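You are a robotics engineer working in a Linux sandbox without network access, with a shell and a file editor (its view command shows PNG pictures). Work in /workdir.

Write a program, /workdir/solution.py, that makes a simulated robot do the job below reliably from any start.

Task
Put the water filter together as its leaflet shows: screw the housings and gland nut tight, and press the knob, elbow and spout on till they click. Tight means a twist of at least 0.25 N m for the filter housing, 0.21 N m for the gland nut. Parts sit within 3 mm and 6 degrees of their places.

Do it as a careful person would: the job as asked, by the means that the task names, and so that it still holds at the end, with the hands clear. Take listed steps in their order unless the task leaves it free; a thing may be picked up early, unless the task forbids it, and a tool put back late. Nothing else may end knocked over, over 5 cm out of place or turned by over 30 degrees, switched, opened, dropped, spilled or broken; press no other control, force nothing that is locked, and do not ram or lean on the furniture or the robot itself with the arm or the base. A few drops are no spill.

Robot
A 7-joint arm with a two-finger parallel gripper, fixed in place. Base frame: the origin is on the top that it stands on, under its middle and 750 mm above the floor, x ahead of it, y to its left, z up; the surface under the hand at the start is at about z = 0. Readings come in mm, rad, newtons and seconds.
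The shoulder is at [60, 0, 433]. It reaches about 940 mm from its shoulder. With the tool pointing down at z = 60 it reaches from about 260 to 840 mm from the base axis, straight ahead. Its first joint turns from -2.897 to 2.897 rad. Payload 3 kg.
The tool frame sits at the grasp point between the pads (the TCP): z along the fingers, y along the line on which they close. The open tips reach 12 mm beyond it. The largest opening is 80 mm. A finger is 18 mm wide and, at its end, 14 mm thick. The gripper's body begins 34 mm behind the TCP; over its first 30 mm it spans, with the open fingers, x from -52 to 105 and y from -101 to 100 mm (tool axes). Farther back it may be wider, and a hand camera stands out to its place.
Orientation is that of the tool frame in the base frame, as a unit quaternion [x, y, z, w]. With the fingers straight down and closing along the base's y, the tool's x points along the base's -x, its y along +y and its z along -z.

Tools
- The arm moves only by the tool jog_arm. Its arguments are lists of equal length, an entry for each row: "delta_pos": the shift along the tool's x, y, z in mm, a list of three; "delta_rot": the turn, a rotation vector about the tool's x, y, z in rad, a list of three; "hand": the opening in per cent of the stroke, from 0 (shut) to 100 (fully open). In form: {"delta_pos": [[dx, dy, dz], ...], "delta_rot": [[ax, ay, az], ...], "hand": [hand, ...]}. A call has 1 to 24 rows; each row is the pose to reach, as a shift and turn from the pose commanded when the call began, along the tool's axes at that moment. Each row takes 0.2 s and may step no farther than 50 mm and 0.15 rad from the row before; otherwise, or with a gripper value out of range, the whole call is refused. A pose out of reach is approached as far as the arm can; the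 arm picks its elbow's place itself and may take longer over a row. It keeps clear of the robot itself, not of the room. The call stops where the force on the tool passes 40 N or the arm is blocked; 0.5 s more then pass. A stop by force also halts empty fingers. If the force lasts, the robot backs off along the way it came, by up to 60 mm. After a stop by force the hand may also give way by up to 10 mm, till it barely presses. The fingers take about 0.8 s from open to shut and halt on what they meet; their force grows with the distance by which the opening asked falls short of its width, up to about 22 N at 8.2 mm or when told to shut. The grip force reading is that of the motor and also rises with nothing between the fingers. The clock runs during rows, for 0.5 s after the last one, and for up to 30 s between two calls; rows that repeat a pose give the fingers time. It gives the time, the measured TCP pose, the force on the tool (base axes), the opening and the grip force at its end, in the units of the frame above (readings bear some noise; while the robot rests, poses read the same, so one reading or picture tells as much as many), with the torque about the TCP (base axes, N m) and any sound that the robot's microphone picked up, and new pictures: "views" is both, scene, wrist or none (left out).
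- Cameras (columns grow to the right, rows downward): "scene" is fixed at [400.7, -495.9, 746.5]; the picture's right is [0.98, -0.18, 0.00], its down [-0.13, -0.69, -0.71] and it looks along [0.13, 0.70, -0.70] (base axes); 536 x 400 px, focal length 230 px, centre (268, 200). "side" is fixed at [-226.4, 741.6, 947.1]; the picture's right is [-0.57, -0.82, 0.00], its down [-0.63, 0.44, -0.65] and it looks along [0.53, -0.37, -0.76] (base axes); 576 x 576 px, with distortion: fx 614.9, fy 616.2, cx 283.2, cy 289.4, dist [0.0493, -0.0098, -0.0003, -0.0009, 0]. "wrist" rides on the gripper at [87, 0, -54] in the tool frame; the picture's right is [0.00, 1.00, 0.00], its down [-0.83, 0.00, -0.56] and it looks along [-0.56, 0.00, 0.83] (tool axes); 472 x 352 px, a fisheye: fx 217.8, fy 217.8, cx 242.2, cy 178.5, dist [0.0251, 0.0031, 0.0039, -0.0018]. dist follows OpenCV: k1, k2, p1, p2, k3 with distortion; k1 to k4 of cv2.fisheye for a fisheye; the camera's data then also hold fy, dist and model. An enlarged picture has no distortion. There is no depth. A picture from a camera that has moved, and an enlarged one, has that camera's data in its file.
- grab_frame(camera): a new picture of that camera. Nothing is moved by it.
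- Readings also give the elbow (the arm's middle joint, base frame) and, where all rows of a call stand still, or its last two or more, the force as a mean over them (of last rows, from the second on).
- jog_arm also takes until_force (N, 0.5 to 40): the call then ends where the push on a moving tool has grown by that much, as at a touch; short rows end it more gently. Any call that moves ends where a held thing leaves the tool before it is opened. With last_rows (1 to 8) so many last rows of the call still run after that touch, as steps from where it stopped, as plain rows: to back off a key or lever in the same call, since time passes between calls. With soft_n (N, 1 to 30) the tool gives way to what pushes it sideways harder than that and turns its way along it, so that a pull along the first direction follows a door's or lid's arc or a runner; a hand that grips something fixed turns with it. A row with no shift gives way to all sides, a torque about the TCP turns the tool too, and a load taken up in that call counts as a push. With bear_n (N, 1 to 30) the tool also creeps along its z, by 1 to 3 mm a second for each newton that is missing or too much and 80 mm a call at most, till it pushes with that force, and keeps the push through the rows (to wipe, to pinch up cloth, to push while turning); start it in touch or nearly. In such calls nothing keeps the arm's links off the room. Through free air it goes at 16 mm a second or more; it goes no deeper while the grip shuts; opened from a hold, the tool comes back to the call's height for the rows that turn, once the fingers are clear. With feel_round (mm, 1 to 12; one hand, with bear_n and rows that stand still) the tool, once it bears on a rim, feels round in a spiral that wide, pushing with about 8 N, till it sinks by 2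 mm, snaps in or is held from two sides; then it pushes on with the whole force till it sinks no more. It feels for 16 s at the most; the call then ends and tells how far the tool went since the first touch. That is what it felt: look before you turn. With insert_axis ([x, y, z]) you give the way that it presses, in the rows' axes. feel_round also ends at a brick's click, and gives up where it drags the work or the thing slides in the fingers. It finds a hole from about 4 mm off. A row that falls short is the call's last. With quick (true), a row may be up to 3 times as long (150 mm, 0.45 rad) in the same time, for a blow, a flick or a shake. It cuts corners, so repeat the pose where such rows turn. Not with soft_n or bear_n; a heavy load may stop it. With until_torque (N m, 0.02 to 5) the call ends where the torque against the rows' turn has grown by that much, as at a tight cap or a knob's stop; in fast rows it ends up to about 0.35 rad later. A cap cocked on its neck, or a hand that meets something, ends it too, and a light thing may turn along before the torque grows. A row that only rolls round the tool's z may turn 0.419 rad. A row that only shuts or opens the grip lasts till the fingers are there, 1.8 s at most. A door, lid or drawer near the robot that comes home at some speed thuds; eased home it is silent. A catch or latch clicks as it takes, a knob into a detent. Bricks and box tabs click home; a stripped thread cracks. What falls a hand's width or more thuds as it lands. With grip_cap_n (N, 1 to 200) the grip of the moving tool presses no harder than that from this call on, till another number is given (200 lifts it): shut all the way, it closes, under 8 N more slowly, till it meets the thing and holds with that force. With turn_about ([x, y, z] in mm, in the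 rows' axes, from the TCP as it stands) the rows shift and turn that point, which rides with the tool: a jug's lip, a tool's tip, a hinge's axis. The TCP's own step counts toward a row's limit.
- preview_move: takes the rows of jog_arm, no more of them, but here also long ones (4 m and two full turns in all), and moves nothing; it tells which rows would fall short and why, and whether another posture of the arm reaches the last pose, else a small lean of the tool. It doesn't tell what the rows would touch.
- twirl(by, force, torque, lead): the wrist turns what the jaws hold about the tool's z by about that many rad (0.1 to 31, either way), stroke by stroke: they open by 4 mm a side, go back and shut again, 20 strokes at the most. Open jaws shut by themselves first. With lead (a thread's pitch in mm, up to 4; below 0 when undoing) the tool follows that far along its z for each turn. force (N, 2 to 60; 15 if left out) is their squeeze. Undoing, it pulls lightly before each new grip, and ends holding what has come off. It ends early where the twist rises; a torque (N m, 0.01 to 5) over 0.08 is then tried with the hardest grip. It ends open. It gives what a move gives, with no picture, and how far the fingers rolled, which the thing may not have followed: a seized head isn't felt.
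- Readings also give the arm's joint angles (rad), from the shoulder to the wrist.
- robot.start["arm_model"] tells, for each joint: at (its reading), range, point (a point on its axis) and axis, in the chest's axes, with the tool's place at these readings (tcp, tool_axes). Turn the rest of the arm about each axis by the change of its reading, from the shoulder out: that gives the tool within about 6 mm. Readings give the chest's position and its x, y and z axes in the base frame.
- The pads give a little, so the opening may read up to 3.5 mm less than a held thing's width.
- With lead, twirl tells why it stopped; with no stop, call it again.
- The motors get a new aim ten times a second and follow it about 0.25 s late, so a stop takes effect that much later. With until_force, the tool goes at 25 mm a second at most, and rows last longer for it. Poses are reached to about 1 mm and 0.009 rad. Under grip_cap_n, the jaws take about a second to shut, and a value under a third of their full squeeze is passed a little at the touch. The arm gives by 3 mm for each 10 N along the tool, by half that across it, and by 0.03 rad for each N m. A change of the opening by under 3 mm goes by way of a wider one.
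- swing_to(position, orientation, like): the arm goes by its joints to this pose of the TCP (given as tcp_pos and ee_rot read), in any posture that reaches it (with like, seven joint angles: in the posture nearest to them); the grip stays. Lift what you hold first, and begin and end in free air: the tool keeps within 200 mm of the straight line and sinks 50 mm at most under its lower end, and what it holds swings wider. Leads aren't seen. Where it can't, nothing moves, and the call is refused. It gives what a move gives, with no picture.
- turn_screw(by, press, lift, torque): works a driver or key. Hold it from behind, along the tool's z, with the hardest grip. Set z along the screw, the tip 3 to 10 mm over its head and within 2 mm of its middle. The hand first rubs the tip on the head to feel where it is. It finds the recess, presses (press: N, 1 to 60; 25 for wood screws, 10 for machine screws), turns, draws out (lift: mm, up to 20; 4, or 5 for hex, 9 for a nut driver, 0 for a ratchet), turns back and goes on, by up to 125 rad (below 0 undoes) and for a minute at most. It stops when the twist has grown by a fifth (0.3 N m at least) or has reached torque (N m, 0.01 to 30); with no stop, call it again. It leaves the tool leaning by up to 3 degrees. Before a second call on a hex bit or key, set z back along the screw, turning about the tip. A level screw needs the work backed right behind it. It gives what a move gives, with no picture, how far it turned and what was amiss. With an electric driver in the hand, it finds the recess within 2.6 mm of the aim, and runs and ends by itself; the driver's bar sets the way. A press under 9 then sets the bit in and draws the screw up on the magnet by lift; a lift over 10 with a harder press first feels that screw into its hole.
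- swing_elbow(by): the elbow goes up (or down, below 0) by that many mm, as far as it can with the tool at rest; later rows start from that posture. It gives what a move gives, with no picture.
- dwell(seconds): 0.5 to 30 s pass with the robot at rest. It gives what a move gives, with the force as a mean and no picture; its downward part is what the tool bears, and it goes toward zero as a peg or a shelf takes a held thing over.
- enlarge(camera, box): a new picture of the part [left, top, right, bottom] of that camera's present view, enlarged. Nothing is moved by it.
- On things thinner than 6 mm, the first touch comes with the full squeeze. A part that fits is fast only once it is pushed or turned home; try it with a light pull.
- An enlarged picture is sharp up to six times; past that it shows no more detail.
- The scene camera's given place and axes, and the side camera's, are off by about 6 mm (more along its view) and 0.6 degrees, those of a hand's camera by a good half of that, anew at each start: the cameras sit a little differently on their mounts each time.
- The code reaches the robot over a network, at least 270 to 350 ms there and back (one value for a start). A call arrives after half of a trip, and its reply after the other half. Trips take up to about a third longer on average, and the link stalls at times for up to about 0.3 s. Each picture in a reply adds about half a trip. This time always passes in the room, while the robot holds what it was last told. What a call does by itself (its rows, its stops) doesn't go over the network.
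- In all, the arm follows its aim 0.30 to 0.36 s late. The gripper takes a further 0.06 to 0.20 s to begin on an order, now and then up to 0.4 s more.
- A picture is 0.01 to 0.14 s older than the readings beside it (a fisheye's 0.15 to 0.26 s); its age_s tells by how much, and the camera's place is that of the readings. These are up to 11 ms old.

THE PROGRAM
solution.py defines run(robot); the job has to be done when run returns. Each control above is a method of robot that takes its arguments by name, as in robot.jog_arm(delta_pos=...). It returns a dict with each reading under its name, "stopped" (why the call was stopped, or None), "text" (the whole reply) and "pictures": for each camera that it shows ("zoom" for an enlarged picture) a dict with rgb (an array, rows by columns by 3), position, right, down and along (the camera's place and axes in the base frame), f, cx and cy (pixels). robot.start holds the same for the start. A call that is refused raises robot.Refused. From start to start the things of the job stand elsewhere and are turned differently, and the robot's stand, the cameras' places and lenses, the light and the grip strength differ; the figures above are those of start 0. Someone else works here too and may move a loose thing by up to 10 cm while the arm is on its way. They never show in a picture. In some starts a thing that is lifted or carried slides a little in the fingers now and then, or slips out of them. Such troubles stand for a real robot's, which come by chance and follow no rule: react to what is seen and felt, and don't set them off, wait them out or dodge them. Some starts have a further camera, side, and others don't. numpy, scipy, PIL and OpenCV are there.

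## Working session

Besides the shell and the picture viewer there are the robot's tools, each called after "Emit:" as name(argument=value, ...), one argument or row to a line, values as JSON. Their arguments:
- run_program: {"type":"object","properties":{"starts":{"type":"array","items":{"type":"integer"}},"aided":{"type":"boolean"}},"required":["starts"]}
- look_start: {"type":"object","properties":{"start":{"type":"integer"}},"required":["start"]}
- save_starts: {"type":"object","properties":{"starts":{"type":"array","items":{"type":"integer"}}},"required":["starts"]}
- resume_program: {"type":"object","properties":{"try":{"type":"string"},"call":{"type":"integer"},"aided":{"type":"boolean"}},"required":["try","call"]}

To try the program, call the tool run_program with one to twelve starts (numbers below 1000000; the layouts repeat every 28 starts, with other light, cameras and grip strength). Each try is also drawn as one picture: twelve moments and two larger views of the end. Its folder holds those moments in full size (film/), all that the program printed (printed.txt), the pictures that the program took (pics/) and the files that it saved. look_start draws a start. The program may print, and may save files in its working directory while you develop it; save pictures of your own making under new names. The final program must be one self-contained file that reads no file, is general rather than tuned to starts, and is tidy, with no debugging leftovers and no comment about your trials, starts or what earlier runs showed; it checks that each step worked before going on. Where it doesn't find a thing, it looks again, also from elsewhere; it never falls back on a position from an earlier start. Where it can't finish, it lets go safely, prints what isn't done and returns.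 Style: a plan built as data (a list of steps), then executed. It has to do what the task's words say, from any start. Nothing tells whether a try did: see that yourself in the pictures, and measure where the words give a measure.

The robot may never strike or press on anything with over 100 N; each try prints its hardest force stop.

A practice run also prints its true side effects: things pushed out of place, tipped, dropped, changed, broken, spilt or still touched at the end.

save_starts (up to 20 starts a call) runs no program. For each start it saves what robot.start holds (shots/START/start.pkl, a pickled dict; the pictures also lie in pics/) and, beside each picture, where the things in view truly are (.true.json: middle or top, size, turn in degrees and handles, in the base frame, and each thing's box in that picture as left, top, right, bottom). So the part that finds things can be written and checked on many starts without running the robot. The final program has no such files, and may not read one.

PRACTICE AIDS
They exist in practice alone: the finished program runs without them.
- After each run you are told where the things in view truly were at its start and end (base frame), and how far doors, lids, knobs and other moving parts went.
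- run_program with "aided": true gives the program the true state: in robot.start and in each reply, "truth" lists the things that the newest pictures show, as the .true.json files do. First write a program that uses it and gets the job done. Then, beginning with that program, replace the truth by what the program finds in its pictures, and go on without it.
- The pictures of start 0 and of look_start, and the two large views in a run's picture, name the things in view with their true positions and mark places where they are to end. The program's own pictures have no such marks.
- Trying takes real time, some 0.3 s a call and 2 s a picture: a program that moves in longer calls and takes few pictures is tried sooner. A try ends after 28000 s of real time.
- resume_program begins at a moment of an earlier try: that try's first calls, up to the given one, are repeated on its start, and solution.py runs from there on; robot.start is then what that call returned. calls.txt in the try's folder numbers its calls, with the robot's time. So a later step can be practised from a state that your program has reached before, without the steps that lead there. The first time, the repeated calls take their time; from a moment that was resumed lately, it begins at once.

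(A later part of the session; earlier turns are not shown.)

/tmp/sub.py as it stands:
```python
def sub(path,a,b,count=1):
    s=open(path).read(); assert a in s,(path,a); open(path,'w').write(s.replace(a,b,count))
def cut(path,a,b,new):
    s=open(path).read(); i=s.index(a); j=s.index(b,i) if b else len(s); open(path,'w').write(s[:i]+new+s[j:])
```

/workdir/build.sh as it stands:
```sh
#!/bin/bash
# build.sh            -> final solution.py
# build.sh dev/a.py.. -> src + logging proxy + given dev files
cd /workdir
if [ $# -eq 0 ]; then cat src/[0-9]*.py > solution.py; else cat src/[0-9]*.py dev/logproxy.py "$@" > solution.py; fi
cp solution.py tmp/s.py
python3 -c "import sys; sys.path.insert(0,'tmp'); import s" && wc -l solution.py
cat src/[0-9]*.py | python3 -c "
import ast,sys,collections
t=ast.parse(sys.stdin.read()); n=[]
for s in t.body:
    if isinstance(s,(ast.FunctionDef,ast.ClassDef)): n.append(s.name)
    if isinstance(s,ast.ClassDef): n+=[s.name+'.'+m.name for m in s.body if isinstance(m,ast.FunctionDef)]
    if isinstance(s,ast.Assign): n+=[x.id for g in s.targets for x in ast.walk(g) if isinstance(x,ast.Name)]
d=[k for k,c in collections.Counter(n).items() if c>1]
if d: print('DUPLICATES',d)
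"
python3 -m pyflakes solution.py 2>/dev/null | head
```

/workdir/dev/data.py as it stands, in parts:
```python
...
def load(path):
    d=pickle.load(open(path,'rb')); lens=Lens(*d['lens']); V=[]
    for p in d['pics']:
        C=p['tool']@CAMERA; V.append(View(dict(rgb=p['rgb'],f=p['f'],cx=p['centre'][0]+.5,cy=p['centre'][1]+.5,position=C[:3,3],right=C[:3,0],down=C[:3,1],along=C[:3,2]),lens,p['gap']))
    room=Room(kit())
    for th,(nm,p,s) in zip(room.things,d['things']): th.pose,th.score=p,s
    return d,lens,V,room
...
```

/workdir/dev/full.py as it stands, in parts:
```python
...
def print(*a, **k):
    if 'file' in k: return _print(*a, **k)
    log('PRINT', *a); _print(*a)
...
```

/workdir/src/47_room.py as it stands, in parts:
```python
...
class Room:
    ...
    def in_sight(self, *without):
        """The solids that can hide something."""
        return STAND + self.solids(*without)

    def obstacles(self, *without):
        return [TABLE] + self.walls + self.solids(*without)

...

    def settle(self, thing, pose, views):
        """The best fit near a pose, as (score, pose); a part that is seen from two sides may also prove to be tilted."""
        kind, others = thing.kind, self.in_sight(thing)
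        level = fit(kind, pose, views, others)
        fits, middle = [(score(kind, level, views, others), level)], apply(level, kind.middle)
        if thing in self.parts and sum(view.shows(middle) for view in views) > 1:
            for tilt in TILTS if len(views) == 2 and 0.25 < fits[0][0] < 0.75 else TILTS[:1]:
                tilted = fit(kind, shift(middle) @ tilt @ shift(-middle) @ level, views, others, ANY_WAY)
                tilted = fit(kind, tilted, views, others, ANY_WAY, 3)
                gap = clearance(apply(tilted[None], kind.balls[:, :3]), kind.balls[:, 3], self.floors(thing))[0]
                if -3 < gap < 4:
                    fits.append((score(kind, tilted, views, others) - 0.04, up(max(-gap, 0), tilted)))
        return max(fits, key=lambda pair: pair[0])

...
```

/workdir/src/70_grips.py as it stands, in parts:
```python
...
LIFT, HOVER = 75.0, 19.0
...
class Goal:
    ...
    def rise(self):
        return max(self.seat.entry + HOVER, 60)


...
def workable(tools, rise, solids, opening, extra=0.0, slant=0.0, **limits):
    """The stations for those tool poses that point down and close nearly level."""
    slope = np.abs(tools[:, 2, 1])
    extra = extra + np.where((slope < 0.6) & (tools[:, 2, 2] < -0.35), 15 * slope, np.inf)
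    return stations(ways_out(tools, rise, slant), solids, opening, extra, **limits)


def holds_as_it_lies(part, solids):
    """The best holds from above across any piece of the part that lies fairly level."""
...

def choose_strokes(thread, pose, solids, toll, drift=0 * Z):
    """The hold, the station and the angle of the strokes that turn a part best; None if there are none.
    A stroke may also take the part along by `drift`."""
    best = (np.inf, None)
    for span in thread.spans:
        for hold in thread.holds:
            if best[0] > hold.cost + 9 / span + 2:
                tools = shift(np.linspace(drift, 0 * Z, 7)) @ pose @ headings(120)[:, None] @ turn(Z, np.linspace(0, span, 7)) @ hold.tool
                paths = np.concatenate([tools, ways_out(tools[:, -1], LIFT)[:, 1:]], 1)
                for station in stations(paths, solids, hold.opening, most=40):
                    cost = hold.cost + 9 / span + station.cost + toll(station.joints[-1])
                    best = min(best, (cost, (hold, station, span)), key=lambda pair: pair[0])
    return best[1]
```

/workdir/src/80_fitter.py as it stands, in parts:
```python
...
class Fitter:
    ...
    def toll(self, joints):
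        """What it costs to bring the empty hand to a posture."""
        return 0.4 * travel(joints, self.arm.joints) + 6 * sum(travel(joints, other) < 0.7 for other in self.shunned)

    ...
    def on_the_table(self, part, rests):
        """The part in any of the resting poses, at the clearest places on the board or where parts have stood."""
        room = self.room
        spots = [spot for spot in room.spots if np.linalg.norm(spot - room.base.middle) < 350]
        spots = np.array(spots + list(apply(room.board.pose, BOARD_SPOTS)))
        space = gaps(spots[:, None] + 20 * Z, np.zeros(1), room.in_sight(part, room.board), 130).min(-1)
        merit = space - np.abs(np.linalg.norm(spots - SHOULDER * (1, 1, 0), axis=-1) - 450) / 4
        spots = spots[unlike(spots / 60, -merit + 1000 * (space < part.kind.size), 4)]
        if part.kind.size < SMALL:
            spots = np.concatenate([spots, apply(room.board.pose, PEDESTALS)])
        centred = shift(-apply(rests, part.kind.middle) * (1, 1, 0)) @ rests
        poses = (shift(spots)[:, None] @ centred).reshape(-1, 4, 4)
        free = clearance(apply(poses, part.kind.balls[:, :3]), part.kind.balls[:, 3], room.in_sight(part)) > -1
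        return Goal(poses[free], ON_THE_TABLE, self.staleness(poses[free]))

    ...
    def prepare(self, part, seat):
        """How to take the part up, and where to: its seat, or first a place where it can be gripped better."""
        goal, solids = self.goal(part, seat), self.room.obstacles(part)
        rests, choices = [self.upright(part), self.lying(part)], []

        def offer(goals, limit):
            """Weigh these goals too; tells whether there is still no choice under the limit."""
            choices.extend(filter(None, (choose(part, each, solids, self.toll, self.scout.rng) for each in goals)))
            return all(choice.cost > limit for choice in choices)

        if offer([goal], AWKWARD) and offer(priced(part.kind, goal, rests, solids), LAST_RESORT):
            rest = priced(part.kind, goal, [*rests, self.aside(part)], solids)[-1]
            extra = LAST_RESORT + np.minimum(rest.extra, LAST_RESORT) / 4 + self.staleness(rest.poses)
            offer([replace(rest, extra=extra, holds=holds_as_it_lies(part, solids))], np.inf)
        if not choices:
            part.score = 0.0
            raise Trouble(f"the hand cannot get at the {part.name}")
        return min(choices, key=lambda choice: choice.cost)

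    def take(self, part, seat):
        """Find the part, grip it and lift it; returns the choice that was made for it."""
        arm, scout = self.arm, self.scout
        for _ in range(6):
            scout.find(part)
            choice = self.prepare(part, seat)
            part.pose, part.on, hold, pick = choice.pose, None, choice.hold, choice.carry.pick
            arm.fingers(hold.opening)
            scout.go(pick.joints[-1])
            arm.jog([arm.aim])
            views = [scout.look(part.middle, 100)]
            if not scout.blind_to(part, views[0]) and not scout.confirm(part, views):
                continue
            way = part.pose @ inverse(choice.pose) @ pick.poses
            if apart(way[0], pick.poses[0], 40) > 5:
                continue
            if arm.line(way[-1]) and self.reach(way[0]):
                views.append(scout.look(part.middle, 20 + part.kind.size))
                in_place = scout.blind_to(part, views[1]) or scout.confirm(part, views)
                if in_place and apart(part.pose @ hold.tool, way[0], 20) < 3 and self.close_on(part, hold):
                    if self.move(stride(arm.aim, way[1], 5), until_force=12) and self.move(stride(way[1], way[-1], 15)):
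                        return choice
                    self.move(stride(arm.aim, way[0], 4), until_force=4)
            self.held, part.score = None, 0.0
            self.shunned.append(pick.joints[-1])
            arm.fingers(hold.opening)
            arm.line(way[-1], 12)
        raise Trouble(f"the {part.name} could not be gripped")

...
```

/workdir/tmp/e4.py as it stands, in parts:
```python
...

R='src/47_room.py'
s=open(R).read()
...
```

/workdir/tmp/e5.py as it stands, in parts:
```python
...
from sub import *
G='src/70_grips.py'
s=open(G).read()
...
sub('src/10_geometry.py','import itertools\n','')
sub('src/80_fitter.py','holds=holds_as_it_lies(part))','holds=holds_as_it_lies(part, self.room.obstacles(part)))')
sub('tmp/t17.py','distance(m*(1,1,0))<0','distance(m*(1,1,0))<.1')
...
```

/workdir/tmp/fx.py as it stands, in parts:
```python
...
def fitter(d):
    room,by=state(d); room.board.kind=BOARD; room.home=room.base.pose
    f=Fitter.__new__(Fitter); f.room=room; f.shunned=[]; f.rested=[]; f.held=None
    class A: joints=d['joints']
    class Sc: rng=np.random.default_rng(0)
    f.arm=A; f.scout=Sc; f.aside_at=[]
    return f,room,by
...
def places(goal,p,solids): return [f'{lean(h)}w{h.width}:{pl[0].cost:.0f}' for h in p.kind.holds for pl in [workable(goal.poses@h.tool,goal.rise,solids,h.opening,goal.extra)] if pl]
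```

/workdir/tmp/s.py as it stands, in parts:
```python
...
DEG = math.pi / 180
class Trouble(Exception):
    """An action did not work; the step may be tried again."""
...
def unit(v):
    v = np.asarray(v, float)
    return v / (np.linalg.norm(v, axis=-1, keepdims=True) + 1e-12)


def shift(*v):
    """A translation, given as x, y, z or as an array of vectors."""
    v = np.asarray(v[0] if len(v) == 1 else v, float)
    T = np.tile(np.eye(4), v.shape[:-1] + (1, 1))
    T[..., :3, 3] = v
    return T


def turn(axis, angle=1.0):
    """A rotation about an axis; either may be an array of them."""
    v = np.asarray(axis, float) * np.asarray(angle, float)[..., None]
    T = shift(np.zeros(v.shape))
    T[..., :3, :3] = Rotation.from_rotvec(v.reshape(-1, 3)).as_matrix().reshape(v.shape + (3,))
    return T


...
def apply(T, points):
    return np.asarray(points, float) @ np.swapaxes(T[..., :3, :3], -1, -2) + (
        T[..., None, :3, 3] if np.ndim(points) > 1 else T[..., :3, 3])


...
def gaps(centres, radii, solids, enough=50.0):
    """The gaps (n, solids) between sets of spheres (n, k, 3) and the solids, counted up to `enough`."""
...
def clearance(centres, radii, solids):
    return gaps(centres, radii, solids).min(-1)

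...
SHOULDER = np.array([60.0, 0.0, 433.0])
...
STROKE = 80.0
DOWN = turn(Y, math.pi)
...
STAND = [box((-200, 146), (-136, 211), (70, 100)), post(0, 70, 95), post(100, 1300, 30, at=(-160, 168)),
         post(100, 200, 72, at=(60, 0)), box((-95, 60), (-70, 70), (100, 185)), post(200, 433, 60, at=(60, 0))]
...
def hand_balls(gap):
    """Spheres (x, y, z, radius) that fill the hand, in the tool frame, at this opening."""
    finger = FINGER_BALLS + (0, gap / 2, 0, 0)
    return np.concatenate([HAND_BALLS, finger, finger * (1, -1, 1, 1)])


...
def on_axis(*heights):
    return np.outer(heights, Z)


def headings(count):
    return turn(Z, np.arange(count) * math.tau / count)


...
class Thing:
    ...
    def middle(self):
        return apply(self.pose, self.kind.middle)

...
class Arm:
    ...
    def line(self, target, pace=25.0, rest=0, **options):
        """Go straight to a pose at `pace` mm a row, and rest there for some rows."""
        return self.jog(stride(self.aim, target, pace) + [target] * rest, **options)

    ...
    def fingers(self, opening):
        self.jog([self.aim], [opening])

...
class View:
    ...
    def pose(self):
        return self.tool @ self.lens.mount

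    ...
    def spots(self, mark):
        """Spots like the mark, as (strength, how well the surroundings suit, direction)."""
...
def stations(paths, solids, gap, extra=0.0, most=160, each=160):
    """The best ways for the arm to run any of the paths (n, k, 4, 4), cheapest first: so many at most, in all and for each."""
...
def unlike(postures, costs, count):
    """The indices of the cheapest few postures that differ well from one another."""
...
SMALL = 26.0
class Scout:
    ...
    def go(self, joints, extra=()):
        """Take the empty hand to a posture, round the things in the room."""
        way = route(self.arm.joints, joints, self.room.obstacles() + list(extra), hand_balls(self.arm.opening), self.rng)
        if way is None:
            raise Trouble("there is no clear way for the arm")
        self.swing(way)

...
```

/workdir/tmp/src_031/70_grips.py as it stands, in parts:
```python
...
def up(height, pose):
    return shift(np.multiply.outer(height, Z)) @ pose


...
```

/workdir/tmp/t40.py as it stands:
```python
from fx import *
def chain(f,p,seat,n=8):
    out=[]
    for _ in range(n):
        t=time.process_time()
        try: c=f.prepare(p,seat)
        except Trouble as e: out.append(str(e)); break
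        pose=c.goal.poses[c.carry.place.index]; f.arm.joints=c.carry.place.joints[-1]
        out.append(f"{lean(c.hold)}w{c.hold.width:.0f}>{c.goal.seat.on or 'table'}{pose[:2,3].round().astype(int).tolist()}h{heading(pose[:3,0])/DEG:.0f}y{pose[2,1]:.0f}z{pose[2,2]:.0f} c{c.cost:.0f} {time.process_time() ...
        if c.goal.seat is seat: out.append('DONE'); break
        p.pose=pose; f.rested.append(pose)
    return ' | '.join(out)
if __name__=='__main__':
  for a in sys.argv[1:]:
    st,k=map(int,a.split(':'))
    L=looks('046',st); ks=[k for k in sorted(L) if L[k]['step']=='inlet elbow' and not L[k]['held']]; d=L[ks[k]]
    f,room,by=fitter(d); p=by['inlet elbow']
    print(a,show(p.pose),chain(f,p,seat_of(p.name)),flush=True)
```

```bash
cd /workdir && for d in runs/*0{33,41,43,44,45,46}_start*; do f=$d/out.txt; [ -f $f ] && grep -B3 "^PRINT.*slipped" $f | grep -E "^MOVED|^PRINT" | awk -v d=${d##*/} '/^MOVED/{m=$0} /^PRINT/{ if(m) print d, substr(m,7); else print d, $0; m=""}'; done | sed 's/filter //;s/, /,/g;s/\.0//g' | cut -c1-150
```

```text
033_start10 PRINT inlet elbow: the inlet elbow slipped out of the fingers
033_start12 PRINT housing 3: the filter housing 3 slipped out of the fingers
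033_start19 PRINT gland nut: the gland nut slipped out of the fingers
033_start19 PRINT gland nut: the gland nut slipped out of the fingers
033_start19 #842 valve knob [403,-418,84] -> [288,-243,24] tilt 86 tcp [ 288. -161.  162.]
033_start19 PRINT valve knob: the valve knob slipped out of the fingers
033_start3 #592 inlet elbow [185,-325,93] -> [462,-420,9] tilt 59 tcp [ 538. -352.  163.]
041_start14 PRINT gland nut: the gland nut slipped out of the fingers
041_start7 #374 gland nut [173,-610,82] -> [170,-661,7] tilt 0 tcp [ 133. -476.  187.]
041_start7 #565 inlet elbow [-105,-517,82] -> [36,-409,18] tilt 90 tcp [ 154. -318.  210.]
041_start7 #612 inlet elbow [37,-409,92] -> [203,-283,8] tilt 90 tcp [ 308. -278.  158.]
041_start8 #679 inlet elbow [281,-188,104] -> [417,-118,8] tilt 90 tcp [397. -91. 144.]
041_start8 #712 inlet elbow [416,-118,83] -> [335,-176,8] tilt 90 tcp [ 466. -221.  137.]
044_start31 #378 gland nut [387,-313,81] -> [269,-395,7] tilt 0 tcp [ 227. -388.  202.]
044_start45 #65 inlet elbow [370,-36,8] -> [366,-37,8] tilt 90 tcp [356.  44. 168.]
044_start45 PRINT white cartridge: the white cartridge slipped out of the fingers
044_start45 #578 valve spindle [298,-334,105] -> [285,-359,17] tilt 90 tcp [ 283. -304.  165.]
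044_start51 PRINT seal ring 3: the seal ring 3 slipped out of the fingers
045_start85 PRINT inlet elbow: the inlet elbow slipped out of the fingers
046_start113 #121 white cartridge [219,74,118] -> [119,77,17] tilt 90 tcp [194. 207. 175.]
046_start141 #62 seal ring [620,169,95] -> [530,270,17] tilt 10 tcp [429. 285. 149.]
046_start141 #724 inlet elbow [533,24,23] -> [532,-83,8] tilt 90 tcp [520.  68.  91.]
046_start30 PRINT housing 2: the filter housing 2 slipped out of the fingers
046_start30 PRINT gland nut: the gland nut slipped out of the fingers
046_start33 #320 housing [219,39,110] -> [312,187,28] tilt 90 tcp [222.  41. 180.]
046_start34 #376 valve spindle [180,-319,106] -> [163,-318,32] tilt 0 tcp [ 134. -283.  171.]
046_start38 #726 swivel spout [38,-492,161] -> [67,-305,15] tilt 88 tcp [  74. -426.  234.]
046_start38 PRINT swivel spout: the swivel spout slipped out of the fingers
046_start44 PRINT black cartridge: the black cartridge slipped out of the fingers
046_start44 #617 valve knob [361,-389,291] -> [358,-126,10] tilt 180 tcp [352. -63. 147.]
046_start52 #442 valve spindle [365,-264,80] -> [223,-443,17] tilt 90 tcp [ 197. -471.  168.]
```

```bash
cd /workdir && python3 - <<'E'
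import sys,re; sys.path.insert(0,'dev')
from sub import *
p='src/47_room.py'
sub(p,'''    def settle(self''','''    def space(self, spots, part):
        """How far it is from places on the table to anything that stands up."""
        return gaps(spots[:, None] + np.outer((20, 70), Z), 0, self.in_sight(part, self.board), 130).min(-1)

    def handiness(self, spots, part):
        """How well the hand can get at a part in these places."""
        return self.space(spots, part) - np.abs(np.linalg.norm((spots - SHOULDER)[:, :2], axis=-1) - 450) / 4

    def settle(self''')
p='src/80_fitter.py'
cut(p,'        space = gaps(spots[:, None] + 20 * Z','        if part.kind.size < SMALL:','''        spots = spots[unlike(spots / 60, 1000 * (room.space(spots, part) < part.kind.size) - room.handiness(spots, part), 4)]
''')
sub(p,'''        if not choices:
            part.score = 0.0
            raise Trouble(f"the hand cannot get at the {part.name}")
        return min(choices, key=lambda choice: choice.cost)
''','''        return min(choices, key=lambda choice: choice.cost, default=None)

    def draw_out(self, part):
        """Draw a part that the fingers cannot get round towards the open, with their shut tips on top of it."""
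        arm, part.score = self.arm, 0.0
        station = choose_drag(part, self.room, self.toll)
        if not station:
            raise Trouble(f"the hand cannot get at the {part.name}")
        end, begin = station.poses[[2, 4]]
        arm.fingers(0)
        self.scout.go(station.joints[-1])
        if arm.line(up(8, begin), 8, until_force=5) and not arm.line(up(-3, begin), 1, until_force=3):
            arm.line(up(arm.pose[2, 3] - end[2, 3] - 1.5, end), 4, until_force=14)
            part.pose = shift((arm.pose - begin)[:3, 3] * (0.7, 0.7, 0)) @ part.pose
        arm.rise(LIFT)
        arm.fingers(STROKE)
''')
sub(p,'''            choice = self.prepare(part, seat)
''','''            choice = self.prepare(part, seat)
            if not choice:
                self.draw_out(part)
                continue
''')
p='src/70_grips.py'
sub(p,'''def choose_strokes(''','''def choose_drag(part, room, toll):
    """The station on which the shut fingertips best draw a low part into the open; None if there is none.
    Its path comes down, goes back along the drag, and rises."""
    if part.pose[2, 2] > 0.7 and part.kind.middle[2] > 10:
        return None
    solids, centres, radii = room.obstacles(part), apply(part.pose, part.kind.balls[:, :3]), part.kind.balls[:, 3]
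    around = [solid for solid in STAND + solids if solid.pose[2, 3] + solid.half[2] > (centres[:, 2] - radii).min() + 3]
    ways = 45 * headings(12)[:, :3, 0]
    now, *later = (clearance(centres + share * ways[:, None], radii, around) for share in (0, 0.2, 0.5, 1))
    costs = -np.minimum(later[-1], 25) - room.handiness(part.middle * (1, 1, 0) + ways, part)
    costs[np.min(later, 0) < np.minimum(now, 0) - 0.5] = np.inf
    tops = np.concatenate([crest(solid) for solid in part.solids()])
    tops = tops[unlike(tops / 12, np.linalg.norm(tops - part.middle, axis=-1) / 5 - tops[:, 2], 6)]
    leans = turn(Y, np.array([0, 20, -20, 40, -40, 55, -55]) * DEG) @ DOWN
    edges = np.column_stack([-9 * np.sign(leans[:, 2, 0].round(2)), np.zeros(7), np.full(7, 12.0)])
    tools = (shift(tops)[:, None, None] @ headings(12)[:, None] @ leans @ shift(-edges)).reshape(-1, 4, 4)
    tools = tools[clearance(apply(tools, hand_balls(0)[:, :3]), hand_balls(0)[:, 3], part.solids()) > -1.5]
    for way in ways[np.argsort(costs)[:min(np.isfinite(costs).sum(), 3)]]:
        steps = np.outer((1, 1, 1, 0.5, 0, 0, 0), way) + np.outer((1, 0.5, 0, 0, 0, 0.5, 1), LIFT * Z)
        extra = 8 * (1 + tools[:, 2, 2]) + 3 * np.abs(tools[:, :3, 0] @ unit(way))
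        found = stations(shift(steps) @ tools[:, None], solids, 0, extra)
        if found:
            return min(found, key=lambda station: station.cost + toll(station.joints[-1]))
    return None


def crest(solid):
    """Points along the top of a cylinder."""
    (radius, _, half), axis = solid.half, solid.pose[:3, 2]
    if abs(axis[2]) > 0.7:
        return apply(solid.pose, headings(8)[:, :3, 0] * max(radius - 3, 0) + half * np.sign(axis[2]) * Z)
    return apply(solid.pose, on_axis(*np.linspace(-0.8, 0.8, 5) * half)) + radius * unit(Z - axis[2] * axis)


def choose_strokes(''')
E
./build.sh; cat > tmp/t48.py <<'E'
from t40 import *
import collections
N=collections.Counter(); G=collections.Counter(); T=time.time()
def grasp(p,solids): return any(workable(p.pose@p.kind.spins@h.tool,LIFT,solids,h.opening,most=4) for h in p.kind.holds) or any(workable(p.pose[None]@h.tool,LIFT,solids,h.opening,slant=s,most=4) for h in holds_as_it_lies(p,solids) for s in (0,1))
for st,d,P in pickle.load(open(f'fails{sys.argv[1]}.pkl','rb')):
    if time.time()-T>float(sys.argv[2]): break
    f,room,by=fitter(d); p=by[d['step']]; p.pose=P; solids=room.obstacles(p); key=p.name.split()[-1] if not p.name[-1].isdigit() else p.name.split()[-2]
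    N[key]+=1; res='stuck'; m=p.middle; ls=[]
    for n in range(4):
        s=choose_drag(p,room,f.toll)
        if not s: res=f'no drag {n}'; break
        way=(s.poses[2]-s.poses[4])[:3,3]; ls.append(round(math.degrees(math.acos(min(-s.poses[4][2,2],1)))))
        if p.kind.symmetric and abs(p.pose[2,2])<.5: a=p.pose[:3,2]; way=(way@a)*a+0.45*(way-(way@a)*a)
        p.pose=shift(way)@p.pose
        if grasp(p,solids): res=f'ok {n+1}'; G[key]+=1; break
    print(res,st,p.name,m.round(),ls)
print({k:f'{G[k]}/{N[k]}' for k in N})
E
cd tmp; export OMP_NUM_THREADS=1; (python3 t48.py 0 100 > a.txt &  python3 t48.py 1 100 >b.txt; wait); tail -qn1 a.txt b.txt; cat a.txt b.txt | cut -d' ' -f1-2 | sort | uniq -c; cat a.txt b.txt | grep -v "^ok" | awk 'NR%3==0' | head -50
```

```text
2083 solution.py
{'elbow': '3/6', 'ring': '49/99', 'cartridge': '35/50', 'nut': '7/21', 'housing': '22/29', 'knob': '14/18', 'spindle': '10/19'}
{'ring': '37/87', 'cartridge': '36/48', 'spindle': '18/25', 'housing': '15/22', 'elbow': '4/6', 'knob': '9/17', 'nut': '6/11', 'spout': '0/1'}
    179 no drag
    174 ok 1
     66 ok 2
     18 ok 3
      7 ok 4
      3 stuck 33
      1 stuck 34
      5 stuck 37
      3 stuck 40
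      1 stuck 44
      1 stuck 47
      1 stuck 52
      1 {'elbow': '3/6',
      1 {'ring': '37/87',
no drag 0 38 gland nut [ -54. -109.   16.] []
no drag 0 30 filter housing 3 [119.  57.  28.] []
no drag 0 30 gland nut [  11. -150.   16.] []
no drag 0 43 inlet elbow [182. -86.   8.] []
no drag 0 47 valve spindle [  82. -146.    7.] []
no drag 0 38 seal ring 1 [164. -89.   2.] []
no drag 0 47 valve spindle [182. -76.   7.] []
no drag 0 34 seal ring 2 [ 139. -398.   12.] []
no drag 0 43 seal ring 2 [ 301. -193.    2.] []
no drag 0 34 seal ring 2 [ 145. -234.   12.] []
no drag 0 30 seal ring 3 [  78. -313.   12.] []
no drag 0 38 seal ring 1 [ 154. -100.    2.] []
no drag 0 47 seal ring 1 [167. -68.   2.] []
no drag 0 34 seal ring 2 [  32. -163.    2.] []
no drag 0 34 gland nut [   7. -114.   16.] []
no drag 0 34 valve spindle [ 168. -396.   17.] []
no drag 0 30 seal ring 2 [ 105. -153.    2.] []
no drag 0 47 seal ring 2 [172. -21.   2.] []
no drag 0 30 seal ring 1 [200. -38.   2.] []
no drag 0 34 black cartridge [119.   5.  18.] []
no drag 0 38 inlet elbow [237. -21.   8.] []
no drag 0 30 valve spindle [ 105. -165.    7.] []
no drag 0 38 seal ring 2 [193. -61.   2.] []
no drag 0 34 gland nut [205. -76.  16.] []
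no drag 0 43 gland nut [ 241. -708.   16.] []
no drag 0 30 filter housing 3 [137.  32.  28.] []
no drag 0 34 black cartridge [150.  12.  18.] []
no drag 0 47 seal ring 1 [ 174. -123.    2.] []
no drag 0 47 valve spindle [ 140. -145.    7.] []
no drag 0 43 seal ring 2 [  77. -151.    2.] []
no drag 0 141 gland nut [669. 364.  17.] []
no drag 0 34 seal ring 2 [187. -68.   2.] []
no drag 0 34 seal ring 2 [159.  24.   2.] []
no drag 0 38 valve spindle [  72. -144.    7.] []
no drag 0 40 seal ring 2 [162.  80.   2.] []
no drag 0 37 seal ring 1 [175. 103.   2.] []
no drag 0 40 seal ring 3 [174. 188.   2.] []
stuck 40 white cartridge [440. 436.  18.] [0, 0, 0, 0]
no drag 0 33 valve knob [172. -98.   9.] []
stuck 33 valve spindle [ 402. -161.    7.] [20, 20, 20, 20]
no drag 0 52 seal ring 1 [162.  25.   2.] []
no drag 0 52 white cartridge [225. 231.  18.] []
stuck 52 orange cartridge [181.  90.  18.] [20, 20, 20, 20]
stuck 37 valve knob [ 247. -138.   14.] [40, 40, 40, 40]
no drag 0 37 seal ring 2 [364.  60.   2.] []
no drag 0 37 seal ring 1 [175. -39.   2.] []
no drag 0 37 seal ring 1 [157. -72.   2.] []
stuck 40 orange cartridge [103. 852.  18.] [55, 40, 40, 20]
no drag 0 44 seal ring 2 [301. -96.  12.] []
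no drag 0 52 black cartridge [178.  32.  18.] []
```

```bash
cd /workdir && for d in runs/*0{33,41,43,44,46}_start*; do n=${d##*start}; f=$d/out.txt; r=${d##*/}; echo "$((n%28)) ${r%%_*}:$(grep -c 'Not done' $f)$(grep -q CRASH $f && echo C)/$(grep -c '^  #' $f)"; done | sort -n | awk '{a[$1]=a[$1]" "$2} END{for(i=0;i<28;i++) print i, a[i]}'; python3 - <<'E'
import pickle,glob
for n in (24,12,52,40,10,38,8,9):
    try: d=pickle.load(open(f'/workdir/shots/{n}/start.pkl','rb')); print(n,d['tcp_pos'])
    except Exception as e: print(n,'-')
E
ls shots | sort -n | tr '\n' ' '
```

```text
0  033:0C/867 044:0/515
1  043:2/578 044:2/882 046:11/431 046:2/962
2  041:0/434 046:4/586
3  033:0C/708 044:0/488
4  033:0C/884 044:14/37
5  041:0C/1163 046:0/719
6  033:0/626 046:2/1113
7  041:0/588
8  041:0/737
9  033:0/802 046:0/664
10  033:0/668 046:1/795
11  041:0/514
12  033:0C/874 046:0/538
13  044:0/469
14  041:0/624
15  033:0/564 046:0/503
16  033:0/489 046:3/707
17  044:0/781
18  044:0/610
19  033:0C/823 046:0/644
20  044:0/552
21  033:0/538
22  041:0/595
23  044:12/218
24  033:7/333 041:0/594 046:5/404
25  044:0/651
26  044:0/515
27  044:0/502
24 [469.1, -124.2, 342.3]
12 [478.2, 82.0, 313.4]
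52 -
40 -
10 [411.0, -264.1, 304.8]
38 -
8 [458.4, 21.8, 305.5]
9 [444.1, -129.3, 287.2]
0 1 2 3 4 5 6 7 8 9 10 11 12 13 14 15 16 17 18 19 20 21 22 23 24 25 26 27 
```

```bash
cd /workdir && cat build.sh && cat dev/full.py && cat dev/logproxy.py && ls dev tmp | head -120
```

```text
#!/bin/bash
# build.sh            -> final solution.py
# build.sh dev/a.py.. -> src + logging proxy + given dev files
cd /workdir
if [ $# -eq 0 ]; then cat src/[0-9]*.py > solution.py; else cat src/[0-9]*.py dev/logproxy.py "$@" > solution.py; fi
cp solution.py tmp/s.py
python3 -c "import sys; sys.path.insert(0,'tmp'); import s" && wc -l solution.py
cat src/[0-9]*.py | python3 -c "
import ast,sys,collections
t=ast.parse(sys.stdin.read()); n=[]
for s in t.body:
    if isinstance(s,(ast.FunctionDef,ast.ClassDef)): n.append(s.name)
    if isinstance(s,ast.ClassDef): n+=[s.name+'.'+m.name for m in s.body if isinstance(m,ast.FunctionDef)]
    if isinstance(s,ast.Assign): n+=[x.id for g in s.targets for x in ast.walk(g) if isinstance(x,ast.Name)]
d=[k for k,c in collections.Counter(n).items() if c>1]
if d: print('DUPLICATES',d)
"
python3 -m pyflakes solution.py 2>/dev/null | head


# ======== DEV: hooks round the real program
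def S(T): return 'None' if T is None else f'({T[0,3]:.1f},{T[1,3]:.1f},{T[2,3]:.1f} y{heading(T[:3,0])/DEG:.0f} t{between(T[:3,2],Z)/DEG:.1f})'
DEV = {}
def truth_error(th, pose=None):
    pose = th.pose if pose is None else pose
    T = DEV['r'].truth
    if pose is None or not T: return '?'
    c = apply(pose, (8.5, 0, 20) if th.kind is ELBOW else (32.4, 0, 76) if th.kind is SPOUT else th.kind.middle)
    ts = [t for t in T if th.name.rstrip(' 123') in t['name']]
    if not ts: return '?'
    t = min(ts, key=lambda t: np.linalg.norm(c - t['centre'])); return f"err {(c - t['centre']).round(1).tolist()} tilt {t['tilt']}"
def hook(cls, name, after=None, before=None):
    old = getattr(cls, name)
    def new(self, *a, **k):
        state = before(self, *a, **k) if before else None
        t0 = time.process_time(); out = old(self, *a, **k)
        if after: after(self, out, state, time.process_time() - t0, *a, **k)
        return out
    setattr(cls, name, new)
def keep(self, v, state, dt, *a):
    f = DEV['f']
    with open('looks.pkl', 'ab') as o:
        pickle.dump(dict(n=DEV['r'].n, png=cv2.imencode('.png', v.rgb)[1], f=v.f, centre=v.centre, tool=v.tool, pose=f.arm.pose, gap=f.arm.gap, joints=f.arm.joints, lens=(v.lens.mount, v.lens.white),
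                         things=[(t.name, t.pose, t.score, t.on and t.on.name) for t in f.room.things], held=f.held and f.held.name, grip=f.grip, truth=DEV['r'].truth, step=DEV.get('step'), spots=f.room.spots), o)
hook(Scout, 'shoot', keep)
def lean_of(h): return round(math.degrees(math.acos(np.clip(-h.tool[2, 2], -1, 1))))
hook(Fitter, 'prepare', lambda s, c, _, dt, p, seat: log(f'PREP {p.name} at {S(p.pose)} {truth_error(p)} cost {c.cost:.0f} lean {lean_of(c.hold)} w{c.hold.width} to {c.goal.seat.on or "table"} cpu {dt:.0f}'))
hook(Scout, 'confirm', lambda s, ok, p0, dt, th, v: log(f'CONF #{DEV["r"].n} {th.name} {ok} s{th.score:.2f} moved {np.linalg.norm(th.middle - p0):.1f} {S(th.pose)} {truth_error(th)}'), lambda s, th, v: th.middle)
hook(Scout, 'search_base', lambda s, ok, _, dt, v: log(f'BASE {ok} {S(s.room.base.pose)} white {np.log(s.lens.white).round(2)}'))
hook(Room, 'search', lambda s, ok, _, dt, th, v, *a: log(f'SRCH #{DEV["r"].n} {th.name} {ok} s{th.score:.2f} {S(th.pose)} {truth_error(th)} views {len(v)} cpu {dt:.1f}'))
hook(Room, 'locate', lambda s, o, p0, dt, th, v, **k: log(f'LOCA #{DEV["r"].n} {th.name} {k or ""} s{th.score:.2f} by {(th.pose[:2, 3] - p0[:2, 3]).round(1)} {(heading(th.pose[:3, 0]) - heading(p0[:3, 0])) / DEG:.2f} riders ' + ' '.join(truth_error(p)[4:-7] for p in s.parts if p.on is th and p.kind is RING)), lambda s, th, v, **k: th.pose)
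hook(Fitter, 'stroke', lambda s, a, _, dt, b, ax, sp, th, tw: (DEV.update(turned=DEV.get('turned', 0) + a), is_tight(tw, th) and (log(f'TIGHT after {DEV.pop("turned") / math.tau:.2f} turns, twists {np.round(tw[-14:], 2).tolist()}'))))
hook(Fitter, 'close_on', lambda s, ok, _, dt, p, h: log(f'GRIP {p.name} {ok} gap {s.arm.gap} of {h.width} force {DEV["r"].last["grasp_force"]}'))
def after_sight(s, pose, st, dt, *a):
    d = st[0] @ inverse(s.grip); d = inverse(s.grip) @ st[0]; p = s.held
    foot = apply(inverse(s.grip), (0, 0, 0)) - apply(inverse(st[0]), (0, 0, 0))
    log(f'SIGHT #{DEV["r"].n} {p.name} foot moved {foot.round(1)} turned {(rotvec(d) / DEG).round(1)} {truth_error(p)} (before {truth_error(p, s.arm.pose @ inverse(st[0]))}) base moved {(s.room.base.pose[:2, 3] - st[1][:2, 3]).round(1)} goal {S(pose)}')
hook(Fitter, 'sight', after_sight, lambda s, *a: (s.grip, s.room.base.pose))
hook(Fitter, 'lower', lambda s, ok, n0, dt, pose, seat: log(f'LOWER {s.held.name} {ok} calls {DEV["r"].n - n0} d {(s.held.pose[:3, 3] - pose[:3, 3]).round(1)} {truth_error(s.held)}'), lambda *a: DEV['r'].n)
_strokes = choose_strokes
def choose_strokes(*a):
    s = _strokes(*a); log('STROKES', s and (lean_of(s[0]), round(s[1].cost), s[2])); return s
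_carry_out = carry_out
def carry_out(fitter, step, part):
    if DEV.get('only') and not any(k in step.part for k in DEV['only']): return
    DEV['step'] = step.part; log(f'STEP {step.part} #{DEV["r"].n} t{DEV["r"].last["time_s"]:.0f} cpu {time.process_time():.0f}'); return _carry_out(fitter, step, part)
hook(Fitter, '__init__', lambda s, *a: DEV.update(f=s))
def watch_truth(self, out, st, dt, reply):
    T, f = reply.get('truth'), DEV.get('f')
    if not T or not f: return
    T = [t for t in T if not any(k in t['name'] for k in ('base', 'leaflet', 'board'))]
    old = DEV.setdefault('T', [dict(t) for t in T])
    if len(old) == len(T):
        for o, t in zip(old, T):
            near = np.linalg.norm(np.array(t['centre']) - f.arm.pose[:3, 3]) < 130 and DEV.get('step', '').rstrip(' 123') in t['name']
            if np.linalg.norm(np.array(o['centre']) - t['centre']) > 2.5 or near:
                if not near: log(f'MOVED #{DEV["r"].n} {t["name"]} {o["centre"]} -> {t["centre"]} tilt {t["tilt"]} tcp {f.arm.pose[:3, 3].round()}')
                o.update(t)
hook(Arm, 'read', watch_truth)
_print = print
def print(*a, **k):
    if 'file' in k: return _print(*a, **k)
    log('PRINT', *a); _print(*a)
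_run = run
def run(robot):
    DEV['r'] = r = Proxy(robot)
    try: _run(r)
    except Exception: log('CRASH', traceback.format_exc()); _print('CRASH')
    log(f'END t{r.last["time_s"]:.0f} cpu {time.process_time():.0f}')
    b = DEV['f'].room.base.pose
    for t in (r.truth or []) if b is not None else []: log('FINAL', t['name'], apply(inverse(b), t['centre']).round(1), t['tilt'], round(t['yaw'] - heading(b[:3, 0]) / DEG) % 360)


# ======== DEV: logging proxy
import pickle, sys, time, traceback
np.set_printoptions(precision=2, suppress=True, linewidth=220)
OUT = None
def log(*a):
    global OUT
    if OUT is None: OUT = open('out.txt', 'w')
    print(*a, file=OUT); OUT.flush()
KEYS = ('time_s','tcp_pos','ee_rot','wrist_force','moment','finger_gap','grasp_force','joint angles','elbow','chest position','chest axes')
class Proxy:
    def __init__(s, robot):
        s._r = robot; s.start = robot.start; s.Refused = robot.Refused; s.n = 0; s.truth = robot.start.get('truth'); s.last = robot.start
    def __getattr__(s, name):
        fn = getattr(s._r, name)
        def call(**kw):
            short = {k: (np.round(v, 2).tolist() if isinstance(v, (list, float)) else v) for k, v in kw.items() if k not in ('delta_pos', 'delta_rot', 'hand', 'orientation', 'like')}
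            if 'hand' in kw: short = dict(n=len(kw['hand']), d=np.round(kw['delta_pos'][-1], 1).tolist(), r=np.round(kw['delta_rot'][-1], 3).tolist(), h=round(kw['hand'][-1] * .8, 1), **short)
            s.n += 1
            if s.n > globals().get('DEV', {}).get('calls', 1500): raise RuntimeError('dev: call budget')
            try: r = fn(**kw)
            except s.Refused as e:
                log(f'  #{s.n} {name} {short} REFUSED {e}'); raise
            if 'truth' in r: s.truth = r['truth']
            if 'tcp_pos' in r:
                s.last = r
                extra = [l[:150] for l in r['text'].split('\n') if l.split(':')[0] not in KEYS + ('mean force', 'stops so far') and 'joints allow a turn' not in l and not l.startswith('stopped')]
                st = str(r['stopped'] or '').replace('the force on the tool changed by as much as was asked', 'TOUCH').replace("; the commanded pose now lies on the row's line, as far along as the tool got", '').replace('stopped in ', '')
                f = lambda v: ','.join('%g' % x for x in v)
                log(f"  #{s.n} {name[:5]} {' '.join(f'{k}={f(v) if isinstance(v, list) else v}' for k, v in short.items() if k != 'position')} > t{r['time_s']:.0f} p {f(r['tcp_pos'])} F {f(r['wrist_force'])} M {f(r['moment'])} g {r['finger_gap']} q {f(np.round(r['joint angles'], 2))}", st, extra or '', *[f"yaw {t['yaw']}" for t in s.truth or [] if 'nut' in t['name'] and DEV.get('step') == 'gland nut'])
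            elif 'heard' in r.get('text', ''): log('  pic', [l for l in r['text'].split('\n') if 'heard' in l])
            return r
        return call
dev:
core.py
d1.py
data.py
e1.py
full.py
kin.py
layouts.py
logproxy.py
map.py
meas.py
only.py
resume.py
sub.py
survey.py
x1.py
x2.py
x3.py
xhead.py
y1.py
y2.py

tmp:
a.png
a.txt
b.png
b.txt
bases.pkl
c.png
dist.py
e1.py
e2.py
e3.py
e4.py
e5.py
ed1.py
ed2.py
ed3.py
elbow15.pkl
elbow21.pkl
elbow24.pkl
elbow4.pkl
fa.txt
fails0.pkl
fails1.pkl
fb.txt
fx.py
lib.py
m.png
m1.py
m2.py
m3.py
m4.py
o.txt
o1
o1.txt
o2
o2.txt
room0.pkl
room1.pkl
room10.pkl
room11.pkl
room2.pkl
room3.pkl
room4.pkl
room5.pkl
room6.pkl
room7.pkl
room8.pkl
room9.pkl
s.py
src_031
t.py
t1.py
t10.py
t11.py
t12.py
t13.py
t14.py
t15.py
t16.py
t17.py
t18.py
t2.py
t20.py
t21.py
t22.py
t23.py
t24.py
t24b.py
t25.py
t26.py
t27.py
t28.py
t29.py
t3.py
t30.py
t31.py
t32.py
t33.py
t34.py
t35.py
t36.py
t37.py
t38.py
t39.py
t4.py
t40.py
t41.py
t42.py
t43.py
t44.py
t45.py
t46.py
t47.py
t48.py
t5.py
t6.py
t7.py
t8.py
```

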